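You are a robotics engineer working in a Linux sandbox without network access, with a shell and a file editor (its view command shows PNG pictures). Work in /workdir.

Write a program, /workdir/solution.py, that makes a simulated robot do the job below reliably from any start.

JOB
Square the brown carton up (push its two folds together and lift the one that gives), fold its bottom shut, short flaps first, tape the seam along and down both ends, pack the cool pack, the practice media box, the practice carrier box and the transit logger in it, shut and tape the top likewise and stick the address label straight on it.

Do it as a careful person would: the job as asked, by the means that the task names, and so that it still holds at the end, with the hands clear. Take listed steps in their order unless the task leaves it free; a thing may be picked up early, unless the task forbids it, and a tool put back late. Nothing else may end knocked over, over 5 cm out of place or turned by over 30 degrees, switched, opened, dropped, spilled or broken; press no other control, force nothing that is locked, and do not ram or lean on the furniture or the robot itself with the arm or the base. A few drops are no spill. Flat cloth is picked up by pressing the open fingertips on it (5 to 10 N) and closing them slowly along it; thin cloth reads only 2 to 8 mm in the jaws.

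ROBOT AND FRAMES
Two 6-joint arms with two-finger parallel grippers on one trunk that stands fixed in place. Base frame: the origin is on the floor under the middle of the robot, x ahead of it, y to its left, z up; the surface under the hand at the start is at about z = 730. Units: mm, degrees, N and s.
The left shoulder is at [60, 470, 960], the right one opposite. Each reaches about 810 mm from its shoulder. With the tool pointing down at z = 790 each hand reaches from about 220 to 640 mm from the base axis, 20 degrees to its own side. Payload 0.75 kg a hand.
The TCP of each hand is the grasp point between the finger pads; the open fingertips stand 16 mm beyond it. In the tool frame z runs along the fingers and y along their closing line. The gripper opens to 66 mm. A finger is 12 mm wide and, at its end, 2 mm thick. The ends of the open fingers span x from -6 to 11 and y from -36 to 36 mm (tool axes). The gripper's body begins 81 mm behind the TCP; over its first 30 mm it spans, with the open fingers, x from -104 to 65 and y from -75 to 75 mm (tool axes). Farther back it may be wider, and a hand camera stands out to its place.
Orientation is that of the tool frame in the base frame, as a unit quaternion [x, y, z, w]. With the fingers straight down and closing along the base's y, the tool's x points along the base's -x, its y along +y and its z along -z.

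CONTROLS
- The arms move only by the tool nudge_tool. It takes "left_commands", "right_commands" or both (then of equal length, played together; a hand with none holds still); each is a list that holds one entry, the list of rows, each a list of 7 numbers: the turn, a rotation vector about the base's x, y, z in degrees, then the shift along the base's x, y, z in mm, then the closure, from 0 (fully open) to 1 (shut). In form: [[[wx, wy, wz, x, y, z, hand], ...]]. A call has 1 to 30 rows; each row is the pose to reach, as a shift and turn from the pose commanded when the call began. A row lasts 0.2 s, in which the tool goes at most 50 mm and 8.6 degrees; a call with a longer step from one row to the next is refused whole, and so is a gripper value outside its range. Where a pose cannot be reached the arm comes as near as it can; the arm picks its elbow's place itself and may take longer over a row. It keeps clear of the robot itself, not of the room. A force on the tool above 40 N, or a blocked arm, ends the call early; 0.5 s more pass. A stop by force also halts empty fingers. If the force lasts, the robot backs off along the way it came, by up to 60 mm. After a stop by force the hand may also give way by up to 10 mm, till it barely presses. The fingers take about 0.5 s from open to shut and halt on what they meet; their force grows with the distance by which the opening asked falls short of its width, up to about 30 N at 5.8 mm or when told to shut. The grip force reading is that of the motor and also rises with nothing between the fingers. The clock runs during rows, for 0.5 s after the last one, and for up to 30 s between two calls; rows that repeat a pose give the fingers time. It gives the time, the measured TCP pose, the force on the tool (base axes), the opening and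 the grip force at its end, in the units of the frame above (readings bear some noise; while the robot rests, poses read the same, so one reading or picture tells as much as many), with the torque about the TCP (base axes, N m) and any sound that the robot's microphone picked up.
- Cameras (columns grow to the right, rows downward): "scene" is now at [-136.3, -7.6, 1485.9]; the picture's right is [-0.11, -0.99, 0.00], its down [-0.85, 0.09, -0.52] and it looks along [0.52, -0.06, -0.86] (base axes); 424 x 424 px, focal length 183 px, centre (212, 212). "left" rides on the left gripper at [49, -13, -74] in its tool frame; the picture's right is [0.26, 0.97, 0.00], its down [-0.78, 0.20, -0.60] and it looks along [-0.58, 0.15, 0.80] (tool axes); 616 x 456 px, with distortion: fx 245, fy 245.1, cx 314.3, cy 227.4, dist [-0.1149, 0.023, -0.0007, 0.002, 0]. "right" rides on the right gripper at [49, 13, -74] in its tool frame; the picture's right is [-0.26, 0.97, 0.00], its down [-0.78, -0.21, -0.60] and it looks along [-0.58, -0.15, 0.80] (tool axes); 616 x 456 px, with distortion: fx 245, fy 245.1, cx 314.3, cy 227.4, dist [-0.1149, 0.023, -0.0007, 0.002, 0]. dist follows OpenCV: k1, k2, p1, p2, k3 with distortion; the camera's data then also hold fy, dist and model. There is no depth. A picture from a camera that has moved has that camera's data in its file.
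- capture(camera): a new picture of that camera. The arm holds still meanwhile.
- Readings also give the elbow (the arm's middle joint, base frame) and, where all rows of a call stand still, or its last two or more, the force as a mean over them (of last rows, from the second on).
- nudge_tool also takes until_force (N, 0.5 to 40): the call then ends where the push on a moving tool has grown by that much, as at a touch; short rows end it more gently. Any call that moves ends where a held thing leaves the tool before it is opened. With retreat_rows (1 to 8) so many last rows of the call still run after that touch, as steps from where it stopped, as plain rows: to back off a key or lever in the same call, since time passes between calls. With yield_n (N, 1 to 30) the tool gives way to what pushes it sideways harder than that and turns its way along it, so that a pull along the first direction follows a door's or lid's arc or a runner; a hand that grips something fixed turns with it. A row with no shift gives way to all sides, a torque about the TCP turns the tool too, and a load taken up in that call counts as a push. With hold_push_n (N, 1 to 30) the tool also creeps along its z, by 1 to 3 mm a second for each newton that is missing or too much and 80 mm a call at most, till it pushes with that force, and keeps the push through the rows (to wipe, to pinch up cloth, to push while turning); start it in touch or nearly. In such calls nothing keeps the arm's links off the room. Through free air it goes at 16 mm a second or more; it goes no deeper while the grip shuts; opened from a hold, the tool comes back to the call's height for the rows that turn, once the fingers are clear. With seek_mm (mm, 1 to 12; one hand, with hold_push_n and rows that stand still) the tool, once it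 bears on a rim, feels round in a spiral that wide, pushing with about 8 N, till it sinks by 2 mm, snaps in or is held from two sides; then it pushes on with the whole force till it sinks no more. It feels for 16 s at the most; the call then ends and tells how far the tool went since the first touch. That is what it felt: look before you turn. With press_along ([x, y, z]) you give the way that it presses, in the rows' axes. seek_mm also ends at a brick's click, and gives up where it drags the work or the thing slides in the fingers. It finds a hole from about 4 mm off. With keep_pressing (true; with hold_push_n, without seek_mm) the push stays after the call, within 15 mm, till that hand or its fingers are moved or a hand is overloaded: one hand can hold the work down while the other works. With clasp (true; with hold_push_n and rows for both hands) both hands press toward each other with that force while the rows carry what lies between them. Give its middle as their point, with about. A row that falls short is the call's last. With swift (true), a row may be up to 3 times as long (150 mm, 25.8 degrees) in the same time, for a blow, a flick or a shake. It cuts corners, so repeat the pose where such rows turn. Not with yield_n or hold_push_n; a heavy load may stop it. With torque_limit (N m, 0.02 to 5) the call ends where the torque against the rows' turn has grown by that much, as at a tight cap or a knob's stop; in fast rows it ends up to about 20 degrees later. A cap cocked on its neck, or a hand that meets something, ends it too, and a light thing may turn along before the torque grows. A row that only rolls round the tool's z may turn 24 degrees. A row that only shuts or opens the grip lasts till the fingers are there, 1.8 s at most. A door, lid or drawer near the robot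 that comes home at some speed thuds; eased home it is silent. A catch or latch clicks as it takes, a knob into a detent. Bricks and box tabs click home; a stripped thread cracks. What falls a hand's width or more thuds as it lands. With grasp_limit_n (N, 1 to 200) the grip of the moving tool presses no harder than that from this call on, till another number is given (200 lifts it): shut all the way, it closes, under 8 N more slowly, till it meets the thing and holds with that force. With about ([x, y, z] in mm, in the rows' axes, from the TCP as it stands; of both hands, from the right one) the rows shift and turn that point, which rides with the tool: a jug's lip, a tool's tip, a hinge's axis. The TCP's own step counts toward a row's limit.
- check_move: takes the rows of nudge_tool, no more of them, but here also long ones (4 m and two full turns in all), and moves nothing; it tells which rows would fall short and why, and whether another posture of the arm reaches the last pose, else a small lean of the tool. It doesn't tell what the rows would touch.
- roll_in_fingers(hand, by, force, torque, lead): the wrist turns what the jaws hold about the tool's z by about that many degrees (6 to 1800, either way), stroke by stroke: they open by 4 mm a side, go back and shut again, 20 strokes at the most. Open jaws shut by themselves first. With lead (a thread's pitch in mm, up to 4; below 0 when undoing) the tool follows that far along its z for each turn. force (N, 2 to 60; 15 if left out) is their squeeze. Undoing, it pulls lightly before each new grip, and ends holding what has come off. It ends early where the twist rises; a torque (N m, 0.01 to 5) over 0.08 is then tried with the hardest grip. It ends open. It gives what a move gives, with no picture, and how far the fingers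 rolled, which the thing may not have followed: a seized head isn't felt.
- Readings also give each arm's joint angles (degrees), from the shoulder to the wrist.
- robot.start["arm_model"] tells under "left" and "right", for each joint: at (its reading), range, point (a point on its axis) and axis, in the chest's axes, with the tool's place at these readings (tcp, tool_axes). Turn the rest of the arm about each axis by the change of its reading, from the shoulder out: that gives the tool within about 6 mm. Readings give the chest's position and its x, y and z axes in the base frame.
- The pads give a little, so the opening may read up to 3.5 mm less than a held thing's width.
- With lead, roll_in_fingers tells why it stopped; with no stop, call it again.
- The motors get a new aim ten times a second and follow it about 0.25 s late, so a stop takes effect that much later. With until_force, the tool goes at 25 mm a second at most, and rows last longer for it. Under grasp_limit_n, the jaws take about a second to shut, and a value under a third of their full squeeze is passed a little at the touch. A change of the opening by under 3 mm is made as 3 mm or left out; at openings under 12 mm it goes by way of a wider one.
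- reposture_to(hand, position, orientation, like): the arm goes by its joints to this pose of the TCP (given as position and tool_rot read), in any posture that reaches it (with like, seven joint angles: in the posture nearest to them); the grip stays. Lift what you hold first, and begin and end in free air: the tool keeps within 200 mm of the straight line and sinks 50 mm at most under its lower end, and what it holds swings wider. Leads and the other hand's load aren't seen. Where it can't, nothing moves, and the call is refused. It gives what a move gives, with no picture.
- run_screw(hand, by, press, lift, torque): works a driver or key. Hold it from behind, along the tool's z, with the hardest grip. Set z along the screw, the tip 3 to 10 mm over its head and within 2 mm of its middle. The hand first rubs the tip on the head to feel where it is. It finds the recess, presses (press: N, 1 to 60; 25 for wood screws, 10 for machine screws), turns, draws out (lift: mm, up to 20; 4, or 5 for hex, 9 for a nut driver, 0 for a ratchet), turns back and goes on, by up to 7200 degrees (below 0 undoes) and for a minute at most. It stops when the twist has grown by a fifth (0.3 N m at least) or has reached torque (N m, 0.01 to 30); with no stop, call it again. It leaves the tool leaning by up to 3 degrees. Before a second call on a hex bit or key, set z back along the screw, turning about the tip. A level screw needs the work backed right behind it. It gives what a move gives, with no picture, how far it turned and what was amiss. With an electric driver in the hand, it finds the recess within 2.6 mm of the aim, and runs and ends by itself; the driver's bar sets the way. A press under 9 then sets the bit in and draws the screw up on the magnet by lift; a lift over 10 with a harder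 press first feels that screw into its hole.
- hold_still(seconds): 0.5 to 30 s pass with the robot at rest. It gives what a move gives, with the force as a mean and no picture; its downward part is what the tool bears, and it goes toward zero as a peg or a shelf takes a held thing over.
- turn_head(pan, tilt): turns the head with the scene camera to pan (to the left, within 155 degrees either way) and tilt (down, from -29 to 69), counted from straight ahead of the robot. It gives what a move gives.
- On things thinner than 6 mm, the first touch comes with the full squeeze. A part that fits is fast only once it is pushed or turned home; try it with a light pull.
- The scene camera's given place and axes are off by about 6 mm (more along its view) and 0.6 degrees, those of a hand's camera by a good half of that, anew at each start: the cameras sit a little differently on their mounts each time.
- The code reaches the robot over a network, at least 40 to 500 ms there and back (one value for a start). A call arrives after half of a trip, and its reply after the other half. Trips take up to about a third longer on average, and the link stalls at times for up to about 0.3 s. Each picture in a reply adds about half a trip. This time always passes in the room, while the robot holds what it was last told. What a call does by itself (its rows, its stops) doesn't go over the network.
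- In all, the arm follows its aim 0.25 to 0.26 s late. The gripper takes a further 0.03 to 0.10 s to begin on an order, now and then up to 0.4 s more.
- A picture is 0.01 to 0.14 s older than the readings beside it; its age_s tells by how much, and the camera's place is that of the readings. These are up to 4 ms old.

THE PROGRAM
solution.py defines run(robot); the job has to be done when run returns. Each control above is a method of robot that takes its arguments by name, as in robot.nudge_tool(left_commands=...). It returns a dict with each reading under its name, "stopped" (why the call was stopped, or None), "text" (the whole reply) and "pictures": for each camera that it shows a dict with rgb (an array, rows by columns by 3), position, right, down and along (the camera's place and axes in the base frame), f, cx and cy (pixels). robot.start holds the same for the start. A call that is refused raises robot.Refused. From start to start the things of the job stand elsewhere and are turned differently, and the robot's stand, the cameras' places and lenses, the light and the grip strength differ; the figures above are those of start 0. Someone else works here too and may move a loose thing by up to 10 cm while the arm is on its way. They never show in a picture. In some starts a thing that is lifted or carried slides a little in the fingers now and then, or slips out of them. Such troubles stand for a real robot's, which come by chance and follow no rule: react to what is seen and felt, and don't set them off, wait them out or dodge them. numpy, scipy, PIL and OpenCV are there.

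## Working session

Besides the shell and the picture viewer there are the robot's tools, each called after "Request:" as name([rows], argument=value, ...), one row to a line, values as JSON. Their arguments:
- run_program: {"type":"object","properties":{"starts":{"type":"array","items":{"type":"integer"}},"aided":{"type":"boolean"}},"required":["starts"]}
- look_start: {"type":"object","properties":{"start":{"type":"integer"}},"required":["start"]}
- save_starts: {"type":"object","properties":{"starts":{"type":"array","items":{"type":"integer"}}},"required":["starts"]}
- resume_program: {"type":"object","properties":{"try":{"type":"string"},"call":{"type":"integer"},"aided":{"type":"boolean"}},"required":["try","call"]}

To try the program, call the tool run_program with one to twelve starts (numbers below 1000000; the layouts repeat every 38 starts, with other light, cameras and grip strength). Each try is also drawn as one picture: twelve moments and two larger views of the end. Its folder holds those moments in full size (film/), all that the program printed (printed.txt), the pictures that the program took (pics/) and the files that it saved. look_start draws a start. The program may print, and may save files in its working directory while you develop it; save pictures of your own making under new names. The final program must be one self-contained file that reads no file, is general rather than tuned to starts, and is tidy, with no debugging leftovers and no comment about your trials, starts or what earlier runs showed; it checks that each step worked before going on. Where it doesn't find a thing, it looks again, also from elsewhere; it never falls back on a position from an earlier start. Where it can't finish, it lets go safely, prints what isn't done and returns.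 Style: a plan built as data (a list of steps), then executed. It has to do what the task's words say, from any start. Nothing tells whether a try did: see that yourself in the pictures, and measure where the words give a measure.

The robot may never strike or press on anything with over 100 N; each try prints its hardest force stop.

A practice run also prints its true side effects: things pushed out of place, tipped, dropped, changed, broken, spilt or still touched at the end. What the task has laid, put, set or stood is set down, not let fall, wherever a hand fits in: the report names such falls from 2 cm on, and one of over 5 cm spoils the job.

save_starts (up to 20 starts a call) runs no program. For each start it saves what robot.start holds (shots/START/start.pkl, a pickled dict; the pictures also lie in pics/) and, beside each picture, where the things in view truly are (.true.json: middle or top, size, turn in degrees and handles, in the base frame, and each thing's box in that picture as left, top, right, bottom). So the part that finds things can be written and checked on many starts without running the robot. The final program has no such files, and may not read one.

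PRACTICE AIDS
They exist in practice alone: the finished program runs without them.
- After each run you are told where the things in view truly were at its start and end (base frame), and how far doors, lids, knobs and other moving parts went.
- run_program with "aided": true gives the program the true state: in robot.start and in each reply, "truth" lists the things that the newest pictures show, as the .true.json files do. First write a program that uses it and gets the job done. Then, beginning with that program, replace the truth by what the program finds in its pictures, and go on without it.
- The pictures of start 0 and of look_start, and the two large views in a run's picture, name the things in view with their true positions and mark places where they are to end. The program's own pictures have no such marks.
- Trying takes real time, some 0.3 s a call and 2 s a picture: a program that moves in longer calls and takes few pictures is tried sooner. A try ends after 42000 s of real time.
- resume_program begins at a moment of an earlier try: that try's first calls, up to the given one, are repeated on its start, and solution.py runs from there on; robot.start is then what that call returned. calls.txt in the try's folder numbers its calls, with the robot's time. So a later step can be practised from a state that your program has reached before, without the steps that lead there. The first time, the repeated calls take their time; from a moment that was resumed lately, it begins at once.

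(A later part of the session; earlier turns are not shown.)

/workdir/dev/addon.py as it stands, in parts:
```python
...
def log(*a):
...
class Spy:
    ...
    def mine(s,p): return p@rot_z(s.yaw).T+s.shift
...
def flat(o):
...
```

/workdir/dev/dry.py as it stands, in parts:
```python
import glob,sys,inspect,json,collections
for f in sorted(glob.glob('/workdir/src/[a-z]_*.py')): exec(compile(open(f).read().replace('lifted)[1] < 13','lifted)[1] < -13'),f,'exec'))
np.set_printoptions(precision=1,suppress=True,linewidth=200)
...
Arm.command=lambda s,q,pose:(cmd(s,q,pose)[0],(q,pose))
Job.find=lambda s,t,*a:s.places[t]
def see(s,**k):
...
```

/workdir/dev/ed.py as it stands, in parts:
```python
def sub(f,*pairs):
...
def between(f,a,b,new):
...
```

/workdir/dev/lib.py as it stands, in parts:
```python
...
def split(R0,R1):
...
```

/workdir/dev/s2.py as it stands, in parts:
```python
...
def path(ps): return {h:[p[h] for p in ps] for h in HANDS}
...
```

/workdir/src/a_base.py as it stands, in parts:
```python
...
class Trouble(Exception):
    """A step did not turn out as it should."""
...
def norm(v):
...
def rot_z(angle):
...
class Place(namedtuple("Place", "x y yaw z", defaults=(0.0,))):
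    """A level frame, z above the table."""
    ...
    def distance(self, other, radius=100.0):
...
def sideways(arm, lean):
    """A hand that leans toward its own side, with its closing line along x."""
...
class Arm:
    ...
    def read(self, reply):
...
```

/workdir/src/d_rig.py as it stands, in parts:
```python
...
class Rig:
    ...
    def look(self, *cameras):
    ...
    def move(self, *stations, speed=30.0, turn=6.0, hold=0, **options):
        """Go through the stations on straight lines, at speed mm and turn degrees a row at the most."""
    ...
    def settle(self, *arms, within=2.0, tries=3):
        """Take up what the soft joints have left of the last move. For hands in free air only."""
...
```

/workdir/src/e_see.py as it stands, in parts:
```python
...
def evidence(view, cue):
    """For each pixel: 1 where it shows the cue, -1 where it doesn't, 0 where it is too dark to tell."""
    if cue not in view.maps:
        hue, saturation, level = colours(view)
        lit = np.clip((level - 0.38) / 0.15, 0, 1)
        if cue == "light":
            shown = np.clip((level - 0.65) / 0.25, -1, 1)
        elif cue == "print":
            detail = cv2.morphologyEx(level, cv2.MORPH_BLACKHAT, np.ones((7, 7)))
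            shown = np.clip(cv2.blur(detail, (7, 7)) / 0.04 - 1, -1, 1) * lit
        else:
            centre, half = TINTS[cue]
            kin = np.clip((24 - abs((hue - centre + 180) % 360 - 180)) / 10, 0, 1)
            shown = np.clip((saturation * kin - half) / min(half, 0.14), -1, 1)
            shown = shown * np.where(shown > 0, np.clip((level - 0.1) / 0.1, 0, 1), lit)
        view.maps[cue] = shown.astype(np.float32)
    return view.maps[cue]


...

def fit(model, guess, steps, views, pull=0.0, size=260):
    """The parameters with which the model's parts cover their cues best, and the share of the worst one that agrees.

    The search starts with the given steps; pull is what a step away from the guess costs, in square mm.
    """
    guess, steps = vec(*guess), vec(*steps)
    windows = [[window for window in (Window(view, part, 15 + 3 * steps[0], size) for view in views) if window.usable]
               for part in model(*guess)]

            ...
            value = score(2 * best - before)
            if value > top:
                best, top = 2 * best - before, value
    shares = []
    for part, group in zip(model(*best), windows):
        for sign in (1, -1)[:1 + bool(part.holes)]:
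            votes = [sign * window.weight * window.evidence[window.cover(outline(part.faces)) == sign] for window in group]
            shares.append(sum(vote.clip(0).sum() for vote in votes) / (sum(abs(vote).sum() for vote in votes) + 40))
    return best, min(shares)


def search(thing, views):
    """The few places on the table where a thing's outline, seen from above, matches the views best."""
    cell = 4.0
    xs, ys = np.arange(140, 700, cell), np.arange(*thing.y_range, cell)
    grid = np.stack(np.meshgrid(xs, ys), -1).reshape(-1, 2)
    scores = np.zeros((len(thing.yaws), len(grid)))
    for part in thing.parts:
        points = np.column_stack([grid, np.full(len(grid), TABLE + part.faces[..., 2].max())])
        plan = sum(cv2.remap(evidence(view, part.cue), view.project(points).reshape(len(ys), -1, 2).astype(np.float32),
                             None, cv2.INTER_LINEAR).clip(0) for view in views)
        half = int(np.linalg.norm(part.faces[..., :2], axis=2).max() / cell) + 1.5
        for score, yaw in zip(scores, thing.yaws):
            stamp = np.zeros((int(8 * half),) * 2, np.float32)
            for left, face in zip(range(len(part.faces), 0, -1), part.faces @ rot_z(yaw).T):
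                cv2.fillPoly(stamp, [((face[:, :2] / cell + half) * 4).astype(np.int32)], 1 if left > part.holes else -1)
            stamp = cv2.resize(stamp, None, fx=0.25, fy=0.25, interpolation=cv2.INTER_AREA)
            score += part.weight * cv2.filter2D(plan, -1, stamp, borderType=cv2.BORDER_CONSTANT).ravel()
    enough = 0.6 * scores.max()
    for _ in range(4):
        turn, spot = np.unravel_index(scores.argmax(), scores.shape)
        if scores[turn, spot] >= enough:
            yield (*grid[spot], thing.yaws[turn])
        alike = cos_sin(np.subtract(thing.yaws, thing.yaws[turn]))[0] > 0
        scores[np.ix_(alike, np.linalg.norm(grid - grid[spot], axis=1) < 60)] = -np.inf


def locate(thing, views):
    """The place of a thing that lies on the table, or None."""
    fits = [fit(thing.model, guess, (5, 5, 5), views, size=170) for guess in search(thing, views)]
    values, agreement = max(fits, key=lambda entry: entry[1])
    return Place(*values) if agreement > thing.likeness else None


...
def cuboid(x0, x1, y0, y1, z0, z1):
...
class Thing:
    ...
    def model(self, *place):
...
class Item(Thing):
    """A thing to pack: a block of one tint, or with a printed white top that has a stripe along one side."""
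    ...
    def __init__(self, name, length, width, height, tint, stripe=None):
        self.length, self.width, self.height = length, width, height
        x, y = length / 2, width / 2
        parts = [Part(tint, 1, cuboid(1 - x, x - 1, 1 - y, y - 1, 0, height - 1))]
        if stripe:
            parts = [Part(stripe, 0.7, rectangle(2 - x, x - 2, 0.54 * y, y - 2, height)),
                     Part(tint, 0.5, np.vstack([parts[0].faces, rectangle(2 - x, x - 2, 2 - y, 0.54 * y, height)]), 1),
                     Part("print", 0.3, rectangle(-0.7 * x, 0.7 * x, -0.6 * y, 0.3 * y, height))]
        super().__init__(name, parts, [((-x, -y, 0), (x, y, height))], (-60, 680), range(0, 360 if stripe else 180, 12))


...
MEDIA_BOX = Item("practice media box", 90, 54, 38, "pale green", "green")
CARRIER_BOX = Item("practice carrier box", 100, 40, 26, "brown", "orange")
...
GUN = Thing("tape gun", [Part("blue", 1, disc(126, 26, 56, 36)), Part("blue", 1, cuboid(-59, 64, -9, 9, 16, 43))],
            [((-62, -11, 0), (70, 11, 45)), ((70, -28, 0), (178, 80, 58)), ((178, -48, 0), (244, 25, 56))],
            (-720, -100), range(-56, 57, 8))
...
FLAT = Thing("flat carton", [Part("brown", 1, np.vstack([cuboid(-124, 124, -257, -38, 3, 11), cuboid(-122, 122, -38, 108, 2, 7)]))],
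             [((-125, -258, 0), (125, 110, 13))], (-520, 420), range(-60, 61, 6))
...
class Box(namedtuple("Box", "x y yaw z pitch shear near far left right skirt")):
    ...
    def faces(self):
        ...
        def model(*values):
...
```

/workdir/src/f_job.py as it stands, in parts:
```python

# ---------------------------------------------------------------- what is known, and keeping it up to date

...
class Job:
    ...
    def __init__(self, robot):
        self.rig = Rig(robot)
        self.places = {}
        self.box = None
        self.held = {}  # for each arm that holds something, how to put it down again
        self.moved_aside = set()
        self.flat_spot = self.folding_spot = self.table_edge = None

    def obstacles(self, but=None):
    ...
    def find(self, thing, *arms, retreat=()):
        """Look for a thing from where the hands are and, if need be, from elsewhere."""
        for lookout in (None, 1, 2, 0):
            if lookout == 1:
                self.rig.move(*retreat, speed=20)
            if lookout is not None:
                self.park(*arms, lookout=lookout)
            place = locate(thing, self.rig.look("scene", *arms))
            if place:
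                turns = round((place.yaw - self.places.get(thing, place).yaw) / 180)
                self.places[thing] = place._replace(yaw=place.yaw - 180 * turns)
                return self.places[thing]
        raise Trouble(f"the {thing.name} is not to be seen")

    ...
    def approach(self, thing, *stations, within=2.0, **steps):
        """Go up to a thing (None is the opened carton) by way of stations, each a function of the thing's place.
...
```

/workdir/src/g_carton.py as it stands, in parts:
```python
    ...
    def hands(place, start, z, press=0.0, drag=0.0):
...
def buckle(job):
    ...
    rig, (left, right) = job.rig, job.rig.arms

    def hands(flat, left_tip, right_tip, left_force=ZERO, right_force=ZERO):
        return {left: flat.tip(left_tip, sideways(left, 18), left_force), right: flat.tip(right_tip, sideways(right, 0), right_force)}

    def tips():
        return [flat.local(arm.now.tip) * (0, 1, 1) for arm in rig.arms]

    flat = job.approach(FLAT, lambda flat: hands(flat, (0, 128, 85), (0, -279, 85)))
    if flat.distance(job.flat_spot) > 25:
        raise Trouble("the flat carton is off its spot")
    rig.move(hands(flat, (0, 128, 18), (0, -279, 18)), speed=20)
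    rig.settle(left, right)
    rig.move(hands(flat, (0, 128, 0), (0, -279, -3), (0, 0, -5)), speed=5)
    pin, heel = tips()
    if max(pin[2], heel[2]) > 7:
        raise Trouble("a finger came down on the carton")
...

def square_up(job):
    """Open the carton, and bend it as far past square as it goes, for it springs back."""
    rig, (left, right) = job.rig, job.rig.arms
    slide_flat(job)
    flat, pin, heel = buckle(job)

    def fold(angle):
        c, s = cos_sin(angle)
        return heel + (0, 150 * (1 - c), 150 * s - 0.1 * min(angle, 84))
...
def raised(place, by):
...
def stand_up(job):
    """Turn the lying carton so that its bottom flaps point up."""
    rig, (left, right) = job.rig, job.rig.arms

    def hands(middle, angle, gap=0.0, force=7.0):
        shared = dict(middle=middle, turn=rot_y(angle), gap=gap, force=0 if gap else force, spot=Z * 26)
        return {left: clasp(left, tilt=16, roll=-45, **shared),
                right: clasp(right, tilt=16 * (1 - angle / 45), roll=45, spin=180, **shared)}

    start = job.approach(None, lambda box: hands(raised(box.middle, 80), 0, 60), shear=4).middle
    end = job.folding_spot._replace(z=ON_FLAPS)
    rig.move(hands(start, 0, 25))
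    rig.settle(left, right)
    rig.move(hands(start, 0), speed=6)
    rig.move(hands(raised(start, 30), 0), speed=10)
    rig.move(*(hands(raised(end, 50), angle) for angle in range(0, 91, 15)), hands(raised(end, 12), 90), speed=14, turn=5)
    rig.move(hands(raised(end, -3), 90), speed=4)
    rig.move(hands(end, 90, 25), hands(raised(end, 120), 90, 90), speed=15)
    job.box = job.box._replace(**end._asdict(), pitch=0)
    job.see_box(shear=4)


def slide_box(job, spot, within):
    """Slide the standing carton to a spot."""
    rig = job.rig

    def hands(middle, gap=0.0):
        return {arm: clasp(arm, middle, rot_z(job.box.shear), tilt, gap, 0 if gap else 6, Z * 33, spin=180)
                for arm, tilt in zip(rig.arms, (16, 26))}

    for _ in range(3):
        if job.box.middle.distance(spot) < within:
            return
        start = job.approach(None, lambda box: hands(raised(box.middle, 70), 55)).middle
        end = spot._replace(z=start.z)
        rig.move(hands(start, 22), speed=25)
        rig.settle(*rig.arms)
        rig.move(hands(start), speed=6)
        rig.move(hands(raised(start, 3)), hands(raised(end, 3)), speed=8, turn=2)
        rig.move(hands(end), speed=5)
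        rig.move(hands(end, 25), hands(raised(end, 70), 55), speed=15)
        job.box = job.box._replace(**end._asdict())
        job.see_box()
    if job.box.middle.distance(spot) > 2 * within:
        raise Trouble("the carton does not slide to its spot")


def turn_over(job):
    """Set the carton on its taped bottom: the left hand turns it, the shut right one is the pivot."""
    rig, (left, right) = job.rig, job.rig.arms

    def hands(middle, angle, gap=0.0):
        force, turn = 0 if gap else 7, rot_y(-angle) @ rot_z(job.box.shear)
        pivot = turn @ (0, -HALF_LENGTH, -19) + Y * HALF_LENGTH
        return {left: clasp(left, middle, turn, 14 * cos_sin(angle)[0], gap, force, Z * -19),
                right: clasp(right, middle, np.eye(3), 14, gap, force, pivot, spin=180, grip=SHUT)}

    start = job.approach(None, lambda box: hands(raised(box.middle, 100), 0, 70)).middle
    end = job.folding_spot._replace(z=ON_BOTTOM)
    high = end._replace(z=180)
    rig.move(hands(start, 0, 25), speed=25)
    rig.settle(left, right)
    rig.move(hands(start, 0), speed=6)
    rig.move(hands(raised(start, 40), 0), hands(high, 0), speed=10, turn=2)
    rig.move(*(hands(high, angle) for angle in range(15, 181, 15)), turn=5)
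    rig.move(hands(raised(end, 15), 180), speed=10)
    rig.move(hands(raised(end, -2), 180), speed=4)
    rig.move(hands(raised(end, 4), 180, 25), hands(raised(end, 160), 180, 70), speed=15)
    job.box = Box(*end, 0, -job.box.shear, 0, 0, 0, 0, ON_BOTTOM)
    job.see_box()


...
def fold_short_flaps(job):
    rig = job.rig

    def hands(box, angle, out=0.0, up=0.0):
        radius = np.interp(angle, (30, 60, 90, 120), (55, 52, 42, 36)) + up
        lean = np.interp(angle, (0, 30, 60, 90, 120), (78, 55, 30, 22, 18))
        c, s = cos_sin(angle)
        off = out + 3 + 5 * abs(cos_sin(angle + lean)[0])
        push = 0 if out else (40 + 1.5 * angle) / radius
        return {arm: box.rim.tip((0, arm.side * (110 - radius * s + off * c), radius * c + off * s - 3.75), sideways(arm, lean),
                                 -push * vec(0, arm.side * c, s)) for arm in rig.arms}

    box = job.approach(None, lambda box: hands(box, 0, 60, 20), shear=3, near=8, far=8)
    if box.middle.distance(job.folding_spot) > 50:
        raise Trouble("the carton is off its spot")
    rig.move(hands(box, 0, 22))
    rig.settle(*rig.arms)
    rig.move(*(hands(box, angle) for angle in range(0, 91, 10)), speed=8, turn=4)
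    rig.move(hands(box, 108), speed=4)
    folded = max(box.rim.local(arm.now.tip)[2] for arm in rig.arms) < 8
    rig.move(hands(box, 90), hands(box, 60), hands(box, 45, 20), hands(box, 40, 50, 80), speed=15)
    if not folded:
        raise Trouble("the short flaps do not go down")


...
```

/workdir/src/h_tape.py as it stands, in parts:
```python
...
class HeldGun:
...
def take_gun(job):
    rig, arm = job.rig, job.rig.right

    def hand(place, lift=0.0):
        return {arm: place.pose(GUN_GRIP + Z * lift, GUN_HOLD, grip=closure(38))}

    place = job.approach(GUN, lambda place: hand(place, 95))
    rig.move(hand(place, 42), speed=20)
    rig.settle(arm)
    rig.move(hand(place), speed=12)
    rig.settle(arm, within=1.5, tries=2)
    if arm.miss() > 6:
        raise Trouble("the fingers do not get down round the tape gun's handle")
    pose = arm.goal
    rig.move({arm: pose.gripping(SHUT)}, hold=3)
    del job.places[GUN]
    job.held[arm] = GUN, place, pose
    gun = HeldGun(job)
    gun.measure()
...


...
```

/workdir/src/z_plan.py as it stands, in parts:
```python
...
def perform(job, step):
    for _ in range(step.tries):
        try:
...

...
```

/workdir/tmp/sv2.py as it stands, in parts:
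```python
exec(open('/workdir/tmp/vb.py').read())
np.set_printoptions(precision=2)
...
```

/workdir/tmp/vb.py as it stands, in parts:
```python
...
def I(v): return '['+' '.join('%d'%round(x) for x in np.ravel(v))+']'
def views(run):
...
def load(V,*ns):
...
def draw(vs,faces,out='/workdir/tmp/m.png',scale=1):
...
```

```bash
cd /workdir && cat > tmp/t2.py <<'E'
exec(open('/workdir/tmp/vb.py').read())
import inspect
src=open('/workdir/src/e_see.py').read(); i=src.index('def fit('); j=src.index('def search('); exec(src[i:j].replace('min(shares)','shares').replace('def fit(','def fit2('))
V=views('087_start7')
for ns in ((30,31),(33,34),(38,39),(48,49),(51,52)):
    vs=load(V,*ns)
    for pull in (0,8):
        r,a=fit2(MEDIA_BOX.model,(383,318,179),(5,5,5),vs,pull=pull,size=170); print(ns,r,np.round(np.array(a)*100),end=' ')
    print([I(g) for g in search(MEDIA_BOX,vs)])
vs=load(V,34,39)
draw(vs,[p.faces for p in MEDIA_BOX.model(383,318,179)])
E
python3 tmp/t2.py
```

```text
(30, 31) [383.6 317.7 179. ] [54. 68. 97. 49.] (30, 31) [383.6 317.7 179. ] [54. 68. 97. 49.] ['[380 316 180]', '[384 276 0]']
(33, 34) [383.  318.  178.7] [64. 65. 96. 44.] (33, 34) [383.  318.  178.7] [64. 65. 96. 44.] ['[380 316 180]', '[384 276 0]']
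(38, 39) [383.  318.  179.7] [66. 68. 96. 40.] (38, 39) [383.  318.  179.7] [66. 68. 96. 40.] ['[380 316 180]', '[384 276 0]']
(48, 49) [384.6 318.  179. ] [74. 69. 97. 48.] (48, 49) [384.6 318.  179. ] [74. 69. 97. 48.] ['[380 316 180]', '[384 276 0]']
(51, 52) [372.1 319.2 180.6] [52. 53. 98. 42.] (51, 52) [372.1 319.2 180.6] [52. 53. 98. 42.] ['[380 320 180]', '[384 276 0]']
```

View /workdir/tmp/m.png

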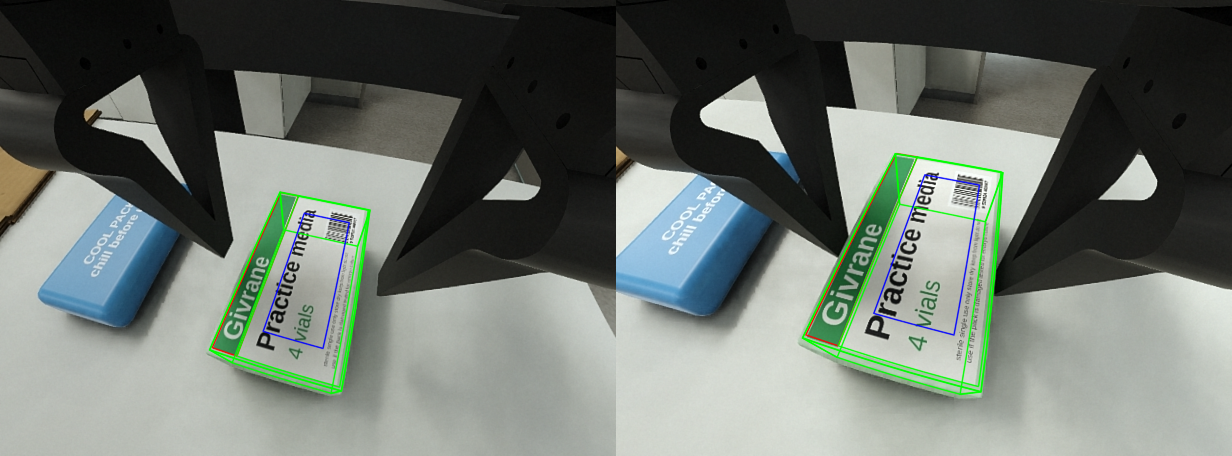

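```bash
cd /workdir && cat > tmp/t3.py <<'E'
exec(open('/workdir/tmp/vb.py').read())
import collections
def groups(V):
    G=[]
    for n,v in V.items():
        if v.camera.name=='scene': G.append([n])
        elif G and G[-1][-1]==n-1: G[-1].append(n)
    return G
def variant(item,k):
    x,y,h=item.length/2,item.width/2,item.height; p=list(item.parts); c=cuboid(1-x,x-1,1-y,y-1,0,h-1)
    if k: p[1]=p[1]._replace(faces=np.vstack([c[[0,2,4]],p[1].faces[-1:]]))
    t=Item.__new__(Item); vars(t).update(vars(item)); t.parts=p; return t
R=collections.defaultdict(list)
for run in sys.argv[1:]:
    V=views(run); white={v.camera.name:v.camera.white for v in V.values()}
    for g in groups(V):
        if V[g[0]].who[0] not in('pick','survey'): continue
        vs=[v for v in load(V,*g) if v.camera.name!='right']
        for v in vs: v.camera.white=white[v.camera.name]
        for item in (MEDIA_BOX,CARRIER_BOX):
            t=vs[-1].T.get(item.name)
            if not t: continue
            p=list(V.values())[-1].mine(t['centre'])
            if V[g[0]].who[0]=='pick' and norm((vs[-1].now.p-p)[:2])>30 and vs[-1].now.p[2]<950: continue
            for k in (0,1):
                th=variant(item,k); r,a=max([fit(th.model,gs,(5,5,5),vs,size=170) for gs in search(th,vs)],key=lambda e:e[1]); e=(r[:2]-p[:2])@rot_z(t['yaw'])[:2,:2]
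                R[item.name[9:14],k].append(I((*e,a*100)))
for k,v in R.items(): print(k,''.join(v))
E
sed -i 's|shown = np.clip(cv2.blur(detail, (7, 7)) / 0.04 - 1, -1, 1) \* lit|shown = np.clip(cv2.blur(detail, (7, 7)) / 0.04 - 1, -0.6, 1) * lit|' src/e_see.py; python3 tmp/t3.py 087_start7 087_start14 085_start3 085_start6
```

```text
('media', 0) [-18 -18 35][-1 1 42][-1 2 52][0 2 53][-17 2 35][-1 2 53][-2 2 57][4 1 57][-3 1 55][-7 -18 54][1 0 58][1 1 54][1 1 43][-17 -7 58][8 1 47][0 -1 58]
('media', 1) [-16 -18 37][-1 1 42][-1 2 52][0 2 53][-1 2 48][-1 2 53][-1 2 57][2 1 57][-2 1 55][-7 -18 56][1 0 58][1 1 54][1 1 43][-17 -7 58][8 1 47][0 -1 58]
('carri', 0) [0 -31 43][0 -7 42][0 -6 40][4 1 62][-1 1 52][-1 1 41][-28 -19 36][2 0 59][2 0 53][2 0 50][-14 -16 45][-2 1 65][1 6 51][1 0 58]
('carri', 1) [1 -31 41][4 -7 40][3 -6 48][4 1 62][1 1 55][0 2 42][-30 -19 36][11 0 60][2 0 53][0 0 48][-14 -16 45][-2 1 65][-1 6 50][1 0 58]
```

```bash
cd /workdir && cat > tmp/p.py <<'E'
import sys; sys.path.insert(0,'dev')
from ed import *
between('src/e_see.py','def locate(','# ------','''def locate(thing, views, last=None):
    """The place of a thing that lies on the table, or None. Where it was last seen has the benefit of the doubt."""
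    fits = [fit(thing.model, guess, (5, 5, 5), views, size=170) for guess in search(thing, views)]
    if last:
        values, agreement = fit(thing.model, last[:3], (4, 4, 4), views, pull=12, size=170)
        fits.append((values, 1.15 * agreement))
    values, agreement = max(fits, key=lambda entry: entry[1])
    return Place(*values) if agreement > thing.likeness else None


''')
sub('src/e_see.py','np.vstack([parts[0].faces, rect','np.vstack([parts[0].faces[::2], rect')
sub('src/f_job.py','locate(thing, self.rig.look("scene", *arms))','locate(thing, self.rig.look("scene", *arms), self.places.get(thing))',
'        self.moved_aside = set()\n','        self.moved_aside = set()\n        self.attempt = 0\n')
sub('src/z_plan.py','for _ in range(step.tries):','for job.attempt in range(step.tries):')
between('src/g_carton.py','    flat = job.approach(FLAT, lambda flat: hands(flat, (0, 128, 85)','def square_up','''    flat = job.approach(FLAT, *(lambda flat, z=z: hands(flat, (0, 126, z), (0, -280, z)) for z in (85, 22)))
    if flat.distance(job.flat_spot) > 25:
        raise Trouble("the flat carton is off its spot")
    rig.move(hands(flat, (0, 126, 0), (0, -280, -3), (0, 0, -5)), speed=5)
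    pin, heel = tips()
    if max(pin[2], heel[2]) > 7:
        raise Trouble("a finger came down on the carton")
    rig.move(hands(flat, pin, heel + Z, (0, 0, -8)), hands(flat, pin, (0, pin[1] - 390, heel[2]), (0, -2, -8), (0, 2, -1.5)), speed=5)
    heel[1] = pin[1] - 388

    def squeeze(push, lift=0, press=0):
        return hands(flat, pin, heel + (0, lift ** 2 / 500, lift), (0, -0.7 * push, -12), (0, push, -press))

    rig.move(squeeze(8, press=5), speed=4)
    start, heel = tips()
    push = min(16 + 1.5 * job.attempt, 21)
    rig.move(squeeze(8, 18), squeeze(push, 18), speed=4, hold=3)
    rig.move(squeeze(push, 45), squeeze(14, 68), speed=3.5)
    end, lifted = tips()
    if (start - heel - end + lifted)[1] < 14:
        rig.move(squeeze(3, 4), hands(flat, pin + (0, 5, 15), heel + (0, -12, 15)), speed=8)
        raise Trouble("neither fold gave")
    return flat, pin, heel


''')
sub('src/g_carton.py','sideways(left, 18), left_force','sideways(left, 22), left_force',
'''    start = job.approach(None, lambda box: hands(raised(box.middle, 80), 0, 60), shear=4).middle
''','''    start = job.approach(None, lambda box: hands(raised(box.middle, 80), 0, 60), lambda box: hands(box.middle, 0, 25), shear=4).middle
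''','''    rig.move(hands(start, 0, 25))
    rig.settle(left, right)
''','',
'''lambda box: hands(raised(box.middle, 70), 55)).middle''','''lambda box: hands(raised(box.middle, 70), 55), lambda box: hands(box.middle, 22)).middle''',
'''        rig.move(hands(start, 22), speed=25)
        rig.settle(*rig.arms)
''','',
'lambda box: hands(raised(box.middle, 100), 0, 70)).middle','lambda box: hands(raised(box.middle, 100), 0, 70), lambda box: hands(box.middle, 0, 25)).middle',
'''    rig.move(hands(start, 0, 25), speed=25)
    rig.settle(left, right)
''','',
'''lambda box: hands(box, 0, 60, 20), shear=3''','''lambda box: hands(box, 0, 60, 20), lambda box: hands(box, 0, 22), shear=3''',
'''    rig.move(hands(box, 0, 22))
    rig.settle(*rig.arms)
''','')
sub('src/h_tape.py','''    place = job.approach(GUN, lambda place: hand(place, 95))
    rig.move(hand(place, 42), speed=20)
    rig.settle(arm)
    rig.move(hand(place), speed=12)
    rig.settle(arm, within=1.5, tries=2)
''','''    place = job.approach(GUN, *(lambda place, lift=lift: hand(place, lift) for lift in (95, 42, 0)), within=1.5)
''')
E
python3 tmp/p.py; sed -i "s/'lifted)\[1\] < 13','lifted)\[1\] < -13'/'lifted)[1] < 14','lifted)[1] < -13'/; s/Job.find=lambda s,t,\*a:/Job.find=lambda s,t,*a,**k:/" dev/dry.py; python3 dev/dry.py "[3]" 1:5; python3 src/mk.py dev LAST=4 TRIES=2 WATCH=square_up,stand_up,fold_short_flaps,fold_long_flaps,slide_box,tape_seam
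```

```text
3 312; 
```

Request:
run_program(starts=[3,14], aided=true)

```text
start 3: the program ran to its end; ended at 585 s after 424 calls; force stops 1, the hardest at 40 N; side effects: none; picture: runs/088_start3/film.png
truly, at the start (base frame, mm): brown carton middle [420.0, -15.0, 732.0], turned -90.0 degrees; cool pack middle [367.0, 174.0, 742.0], turned 162.0 degrees; brown carton inside top [375.0, -15.0, 808.0], turned -90.0 degrees; practice media box middle [363.0, 392.0, 749.0], turned -106.0 degrees; practice carrier box middle [549.0, 256.0, 743.0], turned -108.0 degrees; transit logger middle [432.0, 276.0, 739.0], turned 107.0 degrees; address label middle [375.0, -535.0, 806.0], turned -90.0 degrees; brown carton back bottom flap middle [331.0, -165.0, 741.0], turned to 0.0 degrees (shut 90.0, open 0.0); brown carton back wall middle [420.0, -165.0, 741.0], turned to 178.0 degrees (shut 90.0, open 0.0); brown carton front bottom flap middle [331.0, -15.0, 732.0], turned to 0.0 degrees (shut 90.0, open 0.0); brown carton left bottom flap middle [335.0, 20.0, 738.0], turned to 0.0 degrees (shut 90.0, open 0.0); brown carton left wall middle [420.0, 20.0, 738.0], turned to 2.0 degrees (shut 90.0, open 0.0); brown carton back top flap middle [509.0, -165.0, 741.0], turned to 0.0 degrees (shut 90.0, open 0.0); brown carton front top flap middle [509.0, -15.0, 732.0], turned to 0.0 degrees (shut 90.0, open 0.0); brown carton left top flap middle [505.0, 20.0, 738.0], turned to 0.0 degrees (shut 90.0, open 0.0); blue tape gun middle [444.0, -391.0, 759.0], turned 10.0 degrees
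truly, at the end (base frame, mm): brown carton middle [545.0, -130.0, 885.0], turned -90.0 degrees; cool pack middle [562.0, 278.0, 742.0], turned 46.0 degrees; brown carton inside top [589.0, -130.0, 809.0], turned -90.0 degrees; practice media box middle [363.0, 392.0, 749.0], turned -106.0 degrees; practice carrier box middle [504.0, 383.0, 743.0], turned 135.0 degrees; transit logger middle [432.0, 276.0, 739.0], turned 107.0 degrees; address label middle [375.0, -535.0, 806.0], turned -90.0 degrees; label feeder middle [401.0, -535.0, 767.0], turned -90.0 degrees; blue tape gun middle [455.0, -389.0, 759.0], turned 14.0 degrees; brown carton right top flap middle [460.0, -242.0, 809.0], turned to 0.1 degrees (shut 90.0, open 0.0); brown carton right wall middle [545.0, -242.0, 808.0], turned to 90.0 degrees (shut 90.0, open 0.0); brown carton front top flap middle [456.0, -131.0, 882.0], turned to 5.4 degrees (shut 90.0, open 0.0); brown carton right bottom flap middle [597.0, -204.0, 809.0], turned to 81.3 degrees (shut 90.0, open 0.0); brown carton back top flap middle [456.0, -130.0, 733.0], turned to 1.3 degrees (shut 90.0, open 0.0); brown carton left top flap middle [460.0, -19.0, 808.0], turned to 0.0 degrees (shut 90.0, open 0.0); brown carton front bottom flap middle [633.0, -130.0, 879.0], turned to 9.1 degrees (shut 90.0, open 0.0)
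truly, parts that move: brown carton back bottom flap turns from 90 (shut) to 0 (open) degrees: 0 at the start, 0 to 56.6 on the way, 19.9 at the end; brown carton back wall turns from 90 (shut) to 0 (open) degrees: 178 at the start, 46.6 to 178 on the way, 90 at the end; brown carton front bottom flap turns from 90 (shut) to 0 (open) degrees: 0 at the start, 0 to 32.4 on the way, 9.1 at the end; brown carton left bottom flap turns from 90 (shut) to 0 (open) degrees: 0 at the start, 0 to 111.2 on the way, 81.7 at the end; brown carton left wall turns from 90 (shut) to 0 (open) degrees: 2 at the start, 2 to 133.4 on the way, 90 at the end; brown carton back top flap turns from 90 (shut) to 0 (open) degrees: 0 at the start, -10.3 to 8.6 on the way, 1.3 at the end; brown carton front top flap turns from 90 (shut) to 0 (open) degrees: 0 at the start, -5.5 to 17.5 on the way, 5.4 at the end; brown carton left top flap turns from 90 (shut) to 0 (open) degrees: 0 at the start, 0 to 0 on the way, 0 at the end
tape the bottom: the tape gun has slipped
tape the bottom: stopped in row 5 (right hand): the force on the tool passed its limit at 40 N
GAVE UP at 4

start 14: the program ran to its end; ended at 571 s after 398 calls; force stops 0; side effects: none; picture: runs/088_start14/film.png
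truly, at the start (base frame, mm): brown carton middle [463.0, -82.0, 732.0], turned -86.0 degrees; cool pack middle [310.0, 312.0, 742.0], turned -128.0 degrees; brown carton inside top [418.0, -85.0, 808.0], turned -86.0 degrees; practice media box middle [458.0, 332.0, 749.0], turned -142.0 degrees; practice carrier box middle [512.0, 125.0, 743.0], turned -79.0 degrees; transit logger middle [331.0, 84.0, 739.0], turned 100.0 degrees; address label middle [426.0, -641.0, 806.0], turned -54.0 degrees; brown carton front bottom flap middle [374.0, -88.0, 732.0], turned to 0.0 degrees (shut 90.0, open 0.0); brown carton left bottom flap middle [376.0, -52.0, 738.0], turned to 0.0 degrees (shut 90.0, open 0.0); brown carton back bottom flap middle [384.0, -237.0, 741.0], turned to 0.0 degrees (shut 90.0, open 0.0); brown carton left wall middle [461.0, -47.0, 738.0], turned to 2.0 degrees (shut 90.0, open 0.0); brown carton back wall middle [473.0, -231.0, 741.0], turned to 178.0 degrees (shut 90.0, open 0.0); brown carton left top flap middle [545.0, -41.0, 738.0], turned to 0.0 degrees (shut 90.0, open 0.0); brown carton front top flap middle [552.0, -76.0, 732.0], turned to 0.0 degrees (shut 90.0, open 0.0); brown carton back top flap middle [561.0, -226.0, 741.0], turned to 0.0 degrees (shut 90.0, open 0.0); blue tape gun middle [437.0, -417.0, 759.0], turned 10.0 degrees
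truly, at the end (base frame, mm): brown carton middle [313.0, -124.0, 856.0], turned -80.0 degrees; cool pack middle [310.0, 312.0, 742.0], turned -128.0 degrees; brown carton inside top [388.0, -110.0, 901.0], turned -80.0 degrees; practice media box middle [458.0, 333.0, 749.0], turned -142.0 degrees; practice carrier box middle [562.0, 250.0, 743.0], turned -45.0 degrees; transit logger middle [468.0, 234.0, 739.0], turned 180.0 degrees; address label middle [426.0, -641.0, 806.0], turned -54.0 degrees; blue tape gun middle [438.0, -418.0, 759.0], turned 10.0 degrees; brown carton right wall middle [408.0, -218.0, 856.0], turned to 91.6 degrees (shut 90.0, open 0.0); label feeder middle [447.0, -626.0, 767.0], turned -54.0 degrees; brown carton right bottom flap middle [400.0, -182.0, 912.0], turned to 76.3 degrees (shut 90.0, open 0.0); brown carton right top flap middle [408.0, -218.0, 772.0], turned to 0.0 degrees (shut 90.0, open 0.0); brown carton front bottom flap middle [315.0, -124.0, 945.0], turned to 4.1 degrees (shut 90.0, open 0.0); brown carton back bottom flap middle [451.0, -94.0, 943.0], turned to 18.5 degrees (shut 90.0, open 0.0); brown carton left wall middle [368.0, 2.0, 856.0], turned to 91.6 degrees (shut 90.0, open 0.0); brown carton left bottom flap middle [376.0, -35.0, 906.0], turned to 86.1 degrees (shut 90.0, open 0.0)
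truly, parts that move: brown carton front bottom flap turns from 90 (shut) to 0 (open) degrees: 0 at the start, -1.5 to 30.6 on the way, 4.1 at the end; brown carton left bottom flap turns from 90 (shut) to 0 (open) degrees: 0 at the start, 0 to 109.3 on the way, 86.1 at the end; brown carton back bottom flap turns from 90 (shut) to 0 (open) degrees: 0 at the start, -1.5 to 52.8 on the way, 18.5 at the end; brown carton left wall turns from 90 (shut) to 0 (open) degrees: 2 at the start, 2 to 135 on the way, 91.6 at the end; brown carton back wall turns from 90 (shut) to 0 (open) degrees: 178 at the start, 45 to 178 on the way, 88.4 at the end; brown carton left top flap turns from 90 (shut) to 0 (open) degrees: 0 at the start, 0 to 0 on the way, -0 at the end; brown carton front top flap turns from 90 (shut) to 0 (open) degrees: 0 at the start, -4.6 to 1.6 on the way, 1.4 at the end; brown carton back top flap turns from 90 (shut) to 0 (open) degrees: 0 at the start, -1 to 12 on the way, 0.6 at the end
tape the bottom: the tape gun has slipped
tape the bottom: the tape gun has slipped
GAVE UP at 4
```

```bash
cd /workdir; cat > dev/lg.sh <<'E'
#!/bin/bash
# lg.sh run from-pattern nlines
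grep -m1 -A$3 -E "$2" /workdir/runs/$1/log.txt | python3 -c "
import sys,re
last={}
for l in sys.stdin:
    l=re.sub(r'b\[[^]]*\]','',l.rstrip()); l=re.sub(r' p90 r-?0','',l); l=re.sub(r'^(\d+) \d+ (\w) \w*?(\w{1,5}):\d*(\d\d\d) ',r'\1\2 \4 ',l)
    for h in 'lr':
        m=re.search(r' '+h+r'\[[^]]*\]e\[[^]]*\](g\d+)?(F\[[^]]*\])?',l)
        if m:
            k=m.group(0).split('F')[0]
            if last.get(h)==k: l=l.replace(m.group(0),'')
            last[h]=k
    print(re.sub(' +',' ',l)[:${4:-200}])
"
E
chmod +x dev/lg.sh; dev/lg.sh 088_start3 "== 3" 66; echo; dev/lg.sh 088_start14 "t fold_long" 22
```

```text
== 3 fold the bottom shut call 144 clock 209 09:48:45
145t 301 l[0 174 72]e[0 0 1] r[-1 -175 70]e[-1 -1 -1]
 box [366 -39 5 126] s-3 [-2 0 0 0] 0.97 T[364 -42 5 126] s-4
149m 301 l[0 136 52]e[0 0 1] r[0 -137 50]e[0 -1 -1] T[364 -42 5 126] s-4
 box [366 -39 5 126] s-3 [-4 0 0 0] 0.97 T[364 -42 5 126] s-4
153s 301
154m 304 l[-3 66 -1]e[-3 -2 -2] r[-3 -66 -2]e[-3 2 -4] T[360 -42 6 126] s-1 lb90 rb92
156m 305 l[-2 70 -11]e[-2 -1 -1] r[-1 -69 -5]e[-1 3 5] T[363 -42 6 126] s-1 lb105 rb96
158m 307 l[0 65 130]e[0 1 -3] r[0 -66 132]e[0 -1 -1] T[362 -41 6 126] s-2 lb55 rb52
160t 326 l[-77 119 117]e[0 -1 2] r[68 -120 111]e[0 0 1]
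 box [366 -40 6 126] s-2 [-2 2 50 50] 0.97 T[362 -41 6 126] s-2 lb55 rb52
164m 327 l[-75 85 56]e[0 1 1] r[68 -84 50]e[0 0 0] T[362 -41 6 126] s-2 lb55 rb52
166m 328 l[-74 84 26]e[0 0 0] r[59 -85 21]e[0 1 -1] T[362 -41 6 126] s-2 lb55 rb52
167s 329
168m 330 l[-73 87 -12]e[1 3 -4] r[59 -85 -10]e[0 1 -2] T[364 -41 6 126] s-2 lb108 rb109
170m 331 r[31 -66 22]e[-3 2 2] T[365 -41 6 126] s-2 bb43 lb108 rb99
172m 332 l[-66 35 60]e[0 0 0] r[30 -66 22]e[-4 2 2] T[364 -41 7 126] s-2 bb44 lb84 rb99
173s 333
174m 334 l[-2 33 50]e[-4 -2 5] r[34 -70 22]e[0 -2 2] T[375 -44 3 126] s-0 bb47 fb32 lb86 rb99 bt3
 box [375 -42 4 126] s-2 [37 46 88 95] 0.98 T[376 -44 3 126] s-0 bb47 fb32 lb86 rb99 bt3
179m 338 l[7 31 39]e[-6 -4 10] r[32 -72 20]e[5 -8 0] T[398 -48 -5 126] s2 bb56 fb31 lb88 rb101 bt8
181m 339 l[-8 32 26]e[-8 -3 -3] r[31 -72 21]e[4 -7 1] T[397 -48 -6 126] s2 bb51 fb18 lb88 rb100 ft-5
183m 340 l[-10 32 25]e[-10 -3 -4] r[42 -76 16]e[3 -1 5] T[395 -48 -6 126] s2 bb35 fb18 lb88 rb95 bt5
185m 341 l[-8 33 25]e[-8 -2 -4] r[39 -82 35]e[0 -1 0] T[397 -52 -8 126] s0 bb26 fb16 lb84 rb82
187m 342 l[-8 34 25]e[-8 -1 -4] r[39 -190 129]e[-1 0 0] T[397 -52 -8 126] s0 bb25 fb15 lb84 rb82
 box [379 -48 5 126] s-2 [55 55 88 95] 0.93 T[397 -52 -8 126] s0 bb25 fb15 lb84 rb82
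192m 345 l[-6 40 -4]e[-6 0 -6] r[32 -184 129]e[-1 0 1] T[407 -53 -9 126] s0 bb25 fb15 lb92 rb82
194m 347 l[1 120 119]e[1 0 -1] T[408 -52 -9 126] s1 bb25 fb15 lb84 rb82
== 4 tape the bottom call 196 clock 270 09:51:24
198t 226 l[9 171 47]e[2 2 -1] r[-8 -170 47]e[-1 0 -1]
 box [407 -46 -8 126] s-2 [47 47 88 95] 0.97 T[408 -52 -9 126] s1 bb25 fb15 lb84 rb82
201m 226 l[-57 163 47]e[2 2 -1] r[4 -174 47]e[-1 0 -1] T[408 -52 -9 126] s1 bb25 fb15 lb84 rb82
203t 226 l[6 170 47]e[-1 0 0] r[-7 -171 49]e[0 0 1]
 box [408 -42 -8 126] s-2 [47 47 88 95] 0.98 T[408 -52 -9 126] s1 bb25 fb15 lb84 rb82
207m 226 l[5 136 -22]e[-1 -1 1] r[-4 -139 -24]e[2 -1 -1] T[408 -52 -9 126] s1 bb25 fb15 lb84 rb82
 box [408 -48 -12 126] s-2 [47 47 88 95] 0.95 T[408 -52 -9 126] s1 bb25 fb15 lb84 rb82
212m 226 l[-6 173 45]e[-1 1 -2] r[2 -170 48]e[0 -1 0] T[408 -52 -9 126] s1 bb25 fb15 lb84 rb82
214t 226 l[6 170 47]e[-1 1 0] r[-7 -171 49]e[0 0 1]
 box [409 -43 -8 126] s-2 [47 47 88 95] 0.97 T[408 -52 -9 126] s1 bb25 fb15 lb84 rb82
218m 226 l[5 137 -21]e[-1 1 2] r[-6 -136 -22]e[0 1 0] T[408 -52 -9 126] s1 bb25 fb15 lb84 rb82
 box [407 -50 -12 126] s-2 [47 47 88 95] 0.95 T[408 -52 -9 126] s1 bb25 fb15 lb84 rb82
223m 226 l[7 173 46]e[-1 2 -1] r[-6 -169 49]e[0 0 1] T[408 -52 -9 126] s1 bb25 fb15 lb84 rb82
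225t 226 l[6 171 47]e[-1 2 -1] r[-8 -171 49]e[0 0 1]
 box [409 -42 -8 126] s-2 [47 47 88 95] 0.97 T[408 -52 -9 126] s1 bb25 fb15 lb84 rb82
229m 226 l[7 137 -22]e[1 0 1] r[-7 -136 -21]e[-1 2 2] T[408 -52 -9 126] s1 bb25 fb15 lb84 rb82
 box [409 -49 -9 126] s-2 [47 47 88 95] 0.95 T[408 -52 -9 126] s1 bb25 fb15 lb84 rb82
234s 226 l[3 144 -22]e[1 0 1] r[-4 -131 -23]e[1 0 -1]
235m 228 l[4 113 -20]e[0 -2 2] r[-2 -116 -23]e[3 -1 -1] T[411 -52 -12 126] s1 bb25 fb15 lb84 rb82
237m 229 l[-48 35 -19]e[0 -1 1] r[33 -180 -20]e[-1 0 -1] T[393 -119 11 127] s1 bb24 fb15 lb84 rb82
239m 230 l[-47 34 -19]e[1 -2 4] r[34 -180 -23]e[0 0 -1] T[393 -120 12 127] s1 bb24 fb15 lb84 rb82
241m 231 l[-67 88 48]e[0 0 0] r[52 -233 45]e[-1 -2 -2] T[392 -119 12 126] s1 bb24 fb15 lb84 rb82
 box [390 -115 12 126] s-2 [47 47 88 95] 0.97 T[392 -119 12 126] s1 bb24 fb15 lb84 rb82
246t 435 l[0 167 47]e[0 0 0] r[-108 -344 73]e[1 -1 0]
248t 436 l[2 71 98]e[2 1 1] r[-108 -345 73]e[1 -1 0]
 box [391 -120 12 126] s-2 [47 47 88 95] 0.96 T[392 -119 12 126] s1 bb24 fb15 lb84 rb82
252m 437 l[0 69 63]e[0 -1 2] r[-105 -340 73]e[1 -1 0] T[392 -119 12 126] s1 bb24 fb15 lb84 rb82
253s 438
254m 439 l[2 72 -6]e[2 2 -8] T[403 -114 8 126] s1 bb21 lb96 rb79
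 box [405 -112 7 126] s-2 [90 90 90 90] 0.97 T[403 -114 8 126] s1 bb21 lb96 rb79
259t 402 l[378 -49 171]e[1 3 -8] r[400 -419 106]e[0 0 -2]g38
 find tape gun [356 -426 9] T[351 -428 9 29 0]
262m 402 r[403 -418 54]e[1 0 -1]g38
 find tape gun [353 -427 10] T[351 -428 9 29 0]
266s 402 r[402 -418 56]e[0 0 1]g38
267m 402 r[400 -417 15]e[1 2 2]g38
 find tape gun [351 -427 10] T[351 -428 9 29 0]
270s 402 r[400 -418 12]e[0 1 -1]g38

160t 326 l[-82 119 117]e[0 -1 2] r[69 -120 112]e[0 0 2]
 box [371 -39 5 126] s-2 [-8 0 50 50] 0.97 T[369 -38 7 126] s-3 lb55 rb58
164m 327 l[-83 85 54]e[-1 1 -1] r[69 -84 49]e[1 0 -1] T[369 -38 7 126] s-3 lb55 rb58
166m 328 l[-75 83 28]e[-1 -1 2] r[61 -86 22]e[2 0 0] T[369 -38 7 126] s-3 lb56 rb58
169s 329 l[-75 83 27]e[-1 -1 1] r[58 -85 22]e[-1 1 0]
170m 330 l[-74 86 -9]e[0 2 -1] r[59 -84 -7]e[0 2 1] T[371 -38 7 126] s-2 lb108 rb110
172m 331 r[32 -65 26]e[-2 3 6] T[371 -38 7 126] s-2 bb41 lb108 rb98
174m 332 l[-68 36 60]e[-2 1 0] T[371 -38 7 126] s-3 bb41 lb95 rb98
176s 333 l[-66 35 59]e[0 0 -1]
177m 334 l[-7 29 50]e[-9 -6 5] r[36 -69 25]e[2 0 6] T[389 -40 0 126] s2 bb47 fb24 lb88 rb99 bt3
 box [386 -38 1 126] s-2 [27 45 88 95] 0.98 T[389 -40 0 126] s2 bb47 fb24 lb88 rb99 bt3
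182m 338 l[10 24 39]e[-15 -11 10] r[29 -71 23]e[6 -5 4] T[417 -44 -9 126] s2 bb52 fb30 lb88 rb101 bt12
184m 339 l[-5 32 22]e[-5 -3 -7] r[29 -71 24]e[5 -5 4] T[416 -44 -9 126] s2 bb51 fb15 lb88 rb100 ft-4
186m 340 l[-6 32 21]e[-6 -3 -8] r[41 -73 22]e[5 3 11] T[416 -43 -11 126] s2 bb38 fb15 lb88 rb91
188m 341 l[-5 32 21]e[-5 -3 -8] r[39 -81 39]e[2 2 4] T[414 -48 -13 126] s1 bb27 fb14 lb85 rb82
190m 342 l[-5 33 21]e[-5 -2 -8] r[39 -190 134]e[-1 0 5] T[415 -48 -13 126] s1 bb26 fb14 lb85 rb82
 box [391 -42 0 126] s-2 [55 55 88 95] 0.94 T[415 -48 -13 126] s1 bb25 fb14 lb85 rb82
195m 345 l[-4 37 -1]e[-4 0 -3] r[37 -185 134]e[-1 0 6] T[425 -50 -14 126] s1 bb25 fb13 lb92 rb81 ft-3
197m 347 l[1 120 120]e[1 0 0] T[425 -48 -14 126] s1 bb25 fb13 lb85 rb81
== 4 tape the bottom call 199 clock 286 09:51:59
201t 226 l[8 172 45]e[1 2 -3] r[-8 -170 49]e[-1 1 2]
 box [417 -39 -11 126] s-2 [47 47 88 95] 0.97 T[425 -48 -14 126] s1 bb25 fb13 lb85 rb81
204m 226 l[-49 162 45]e[0 2 -3] r[-2 -176 49]e[-1 1 2] T[425 -48 -14 126] s1 bb25 fb13 lb85 rb81
```

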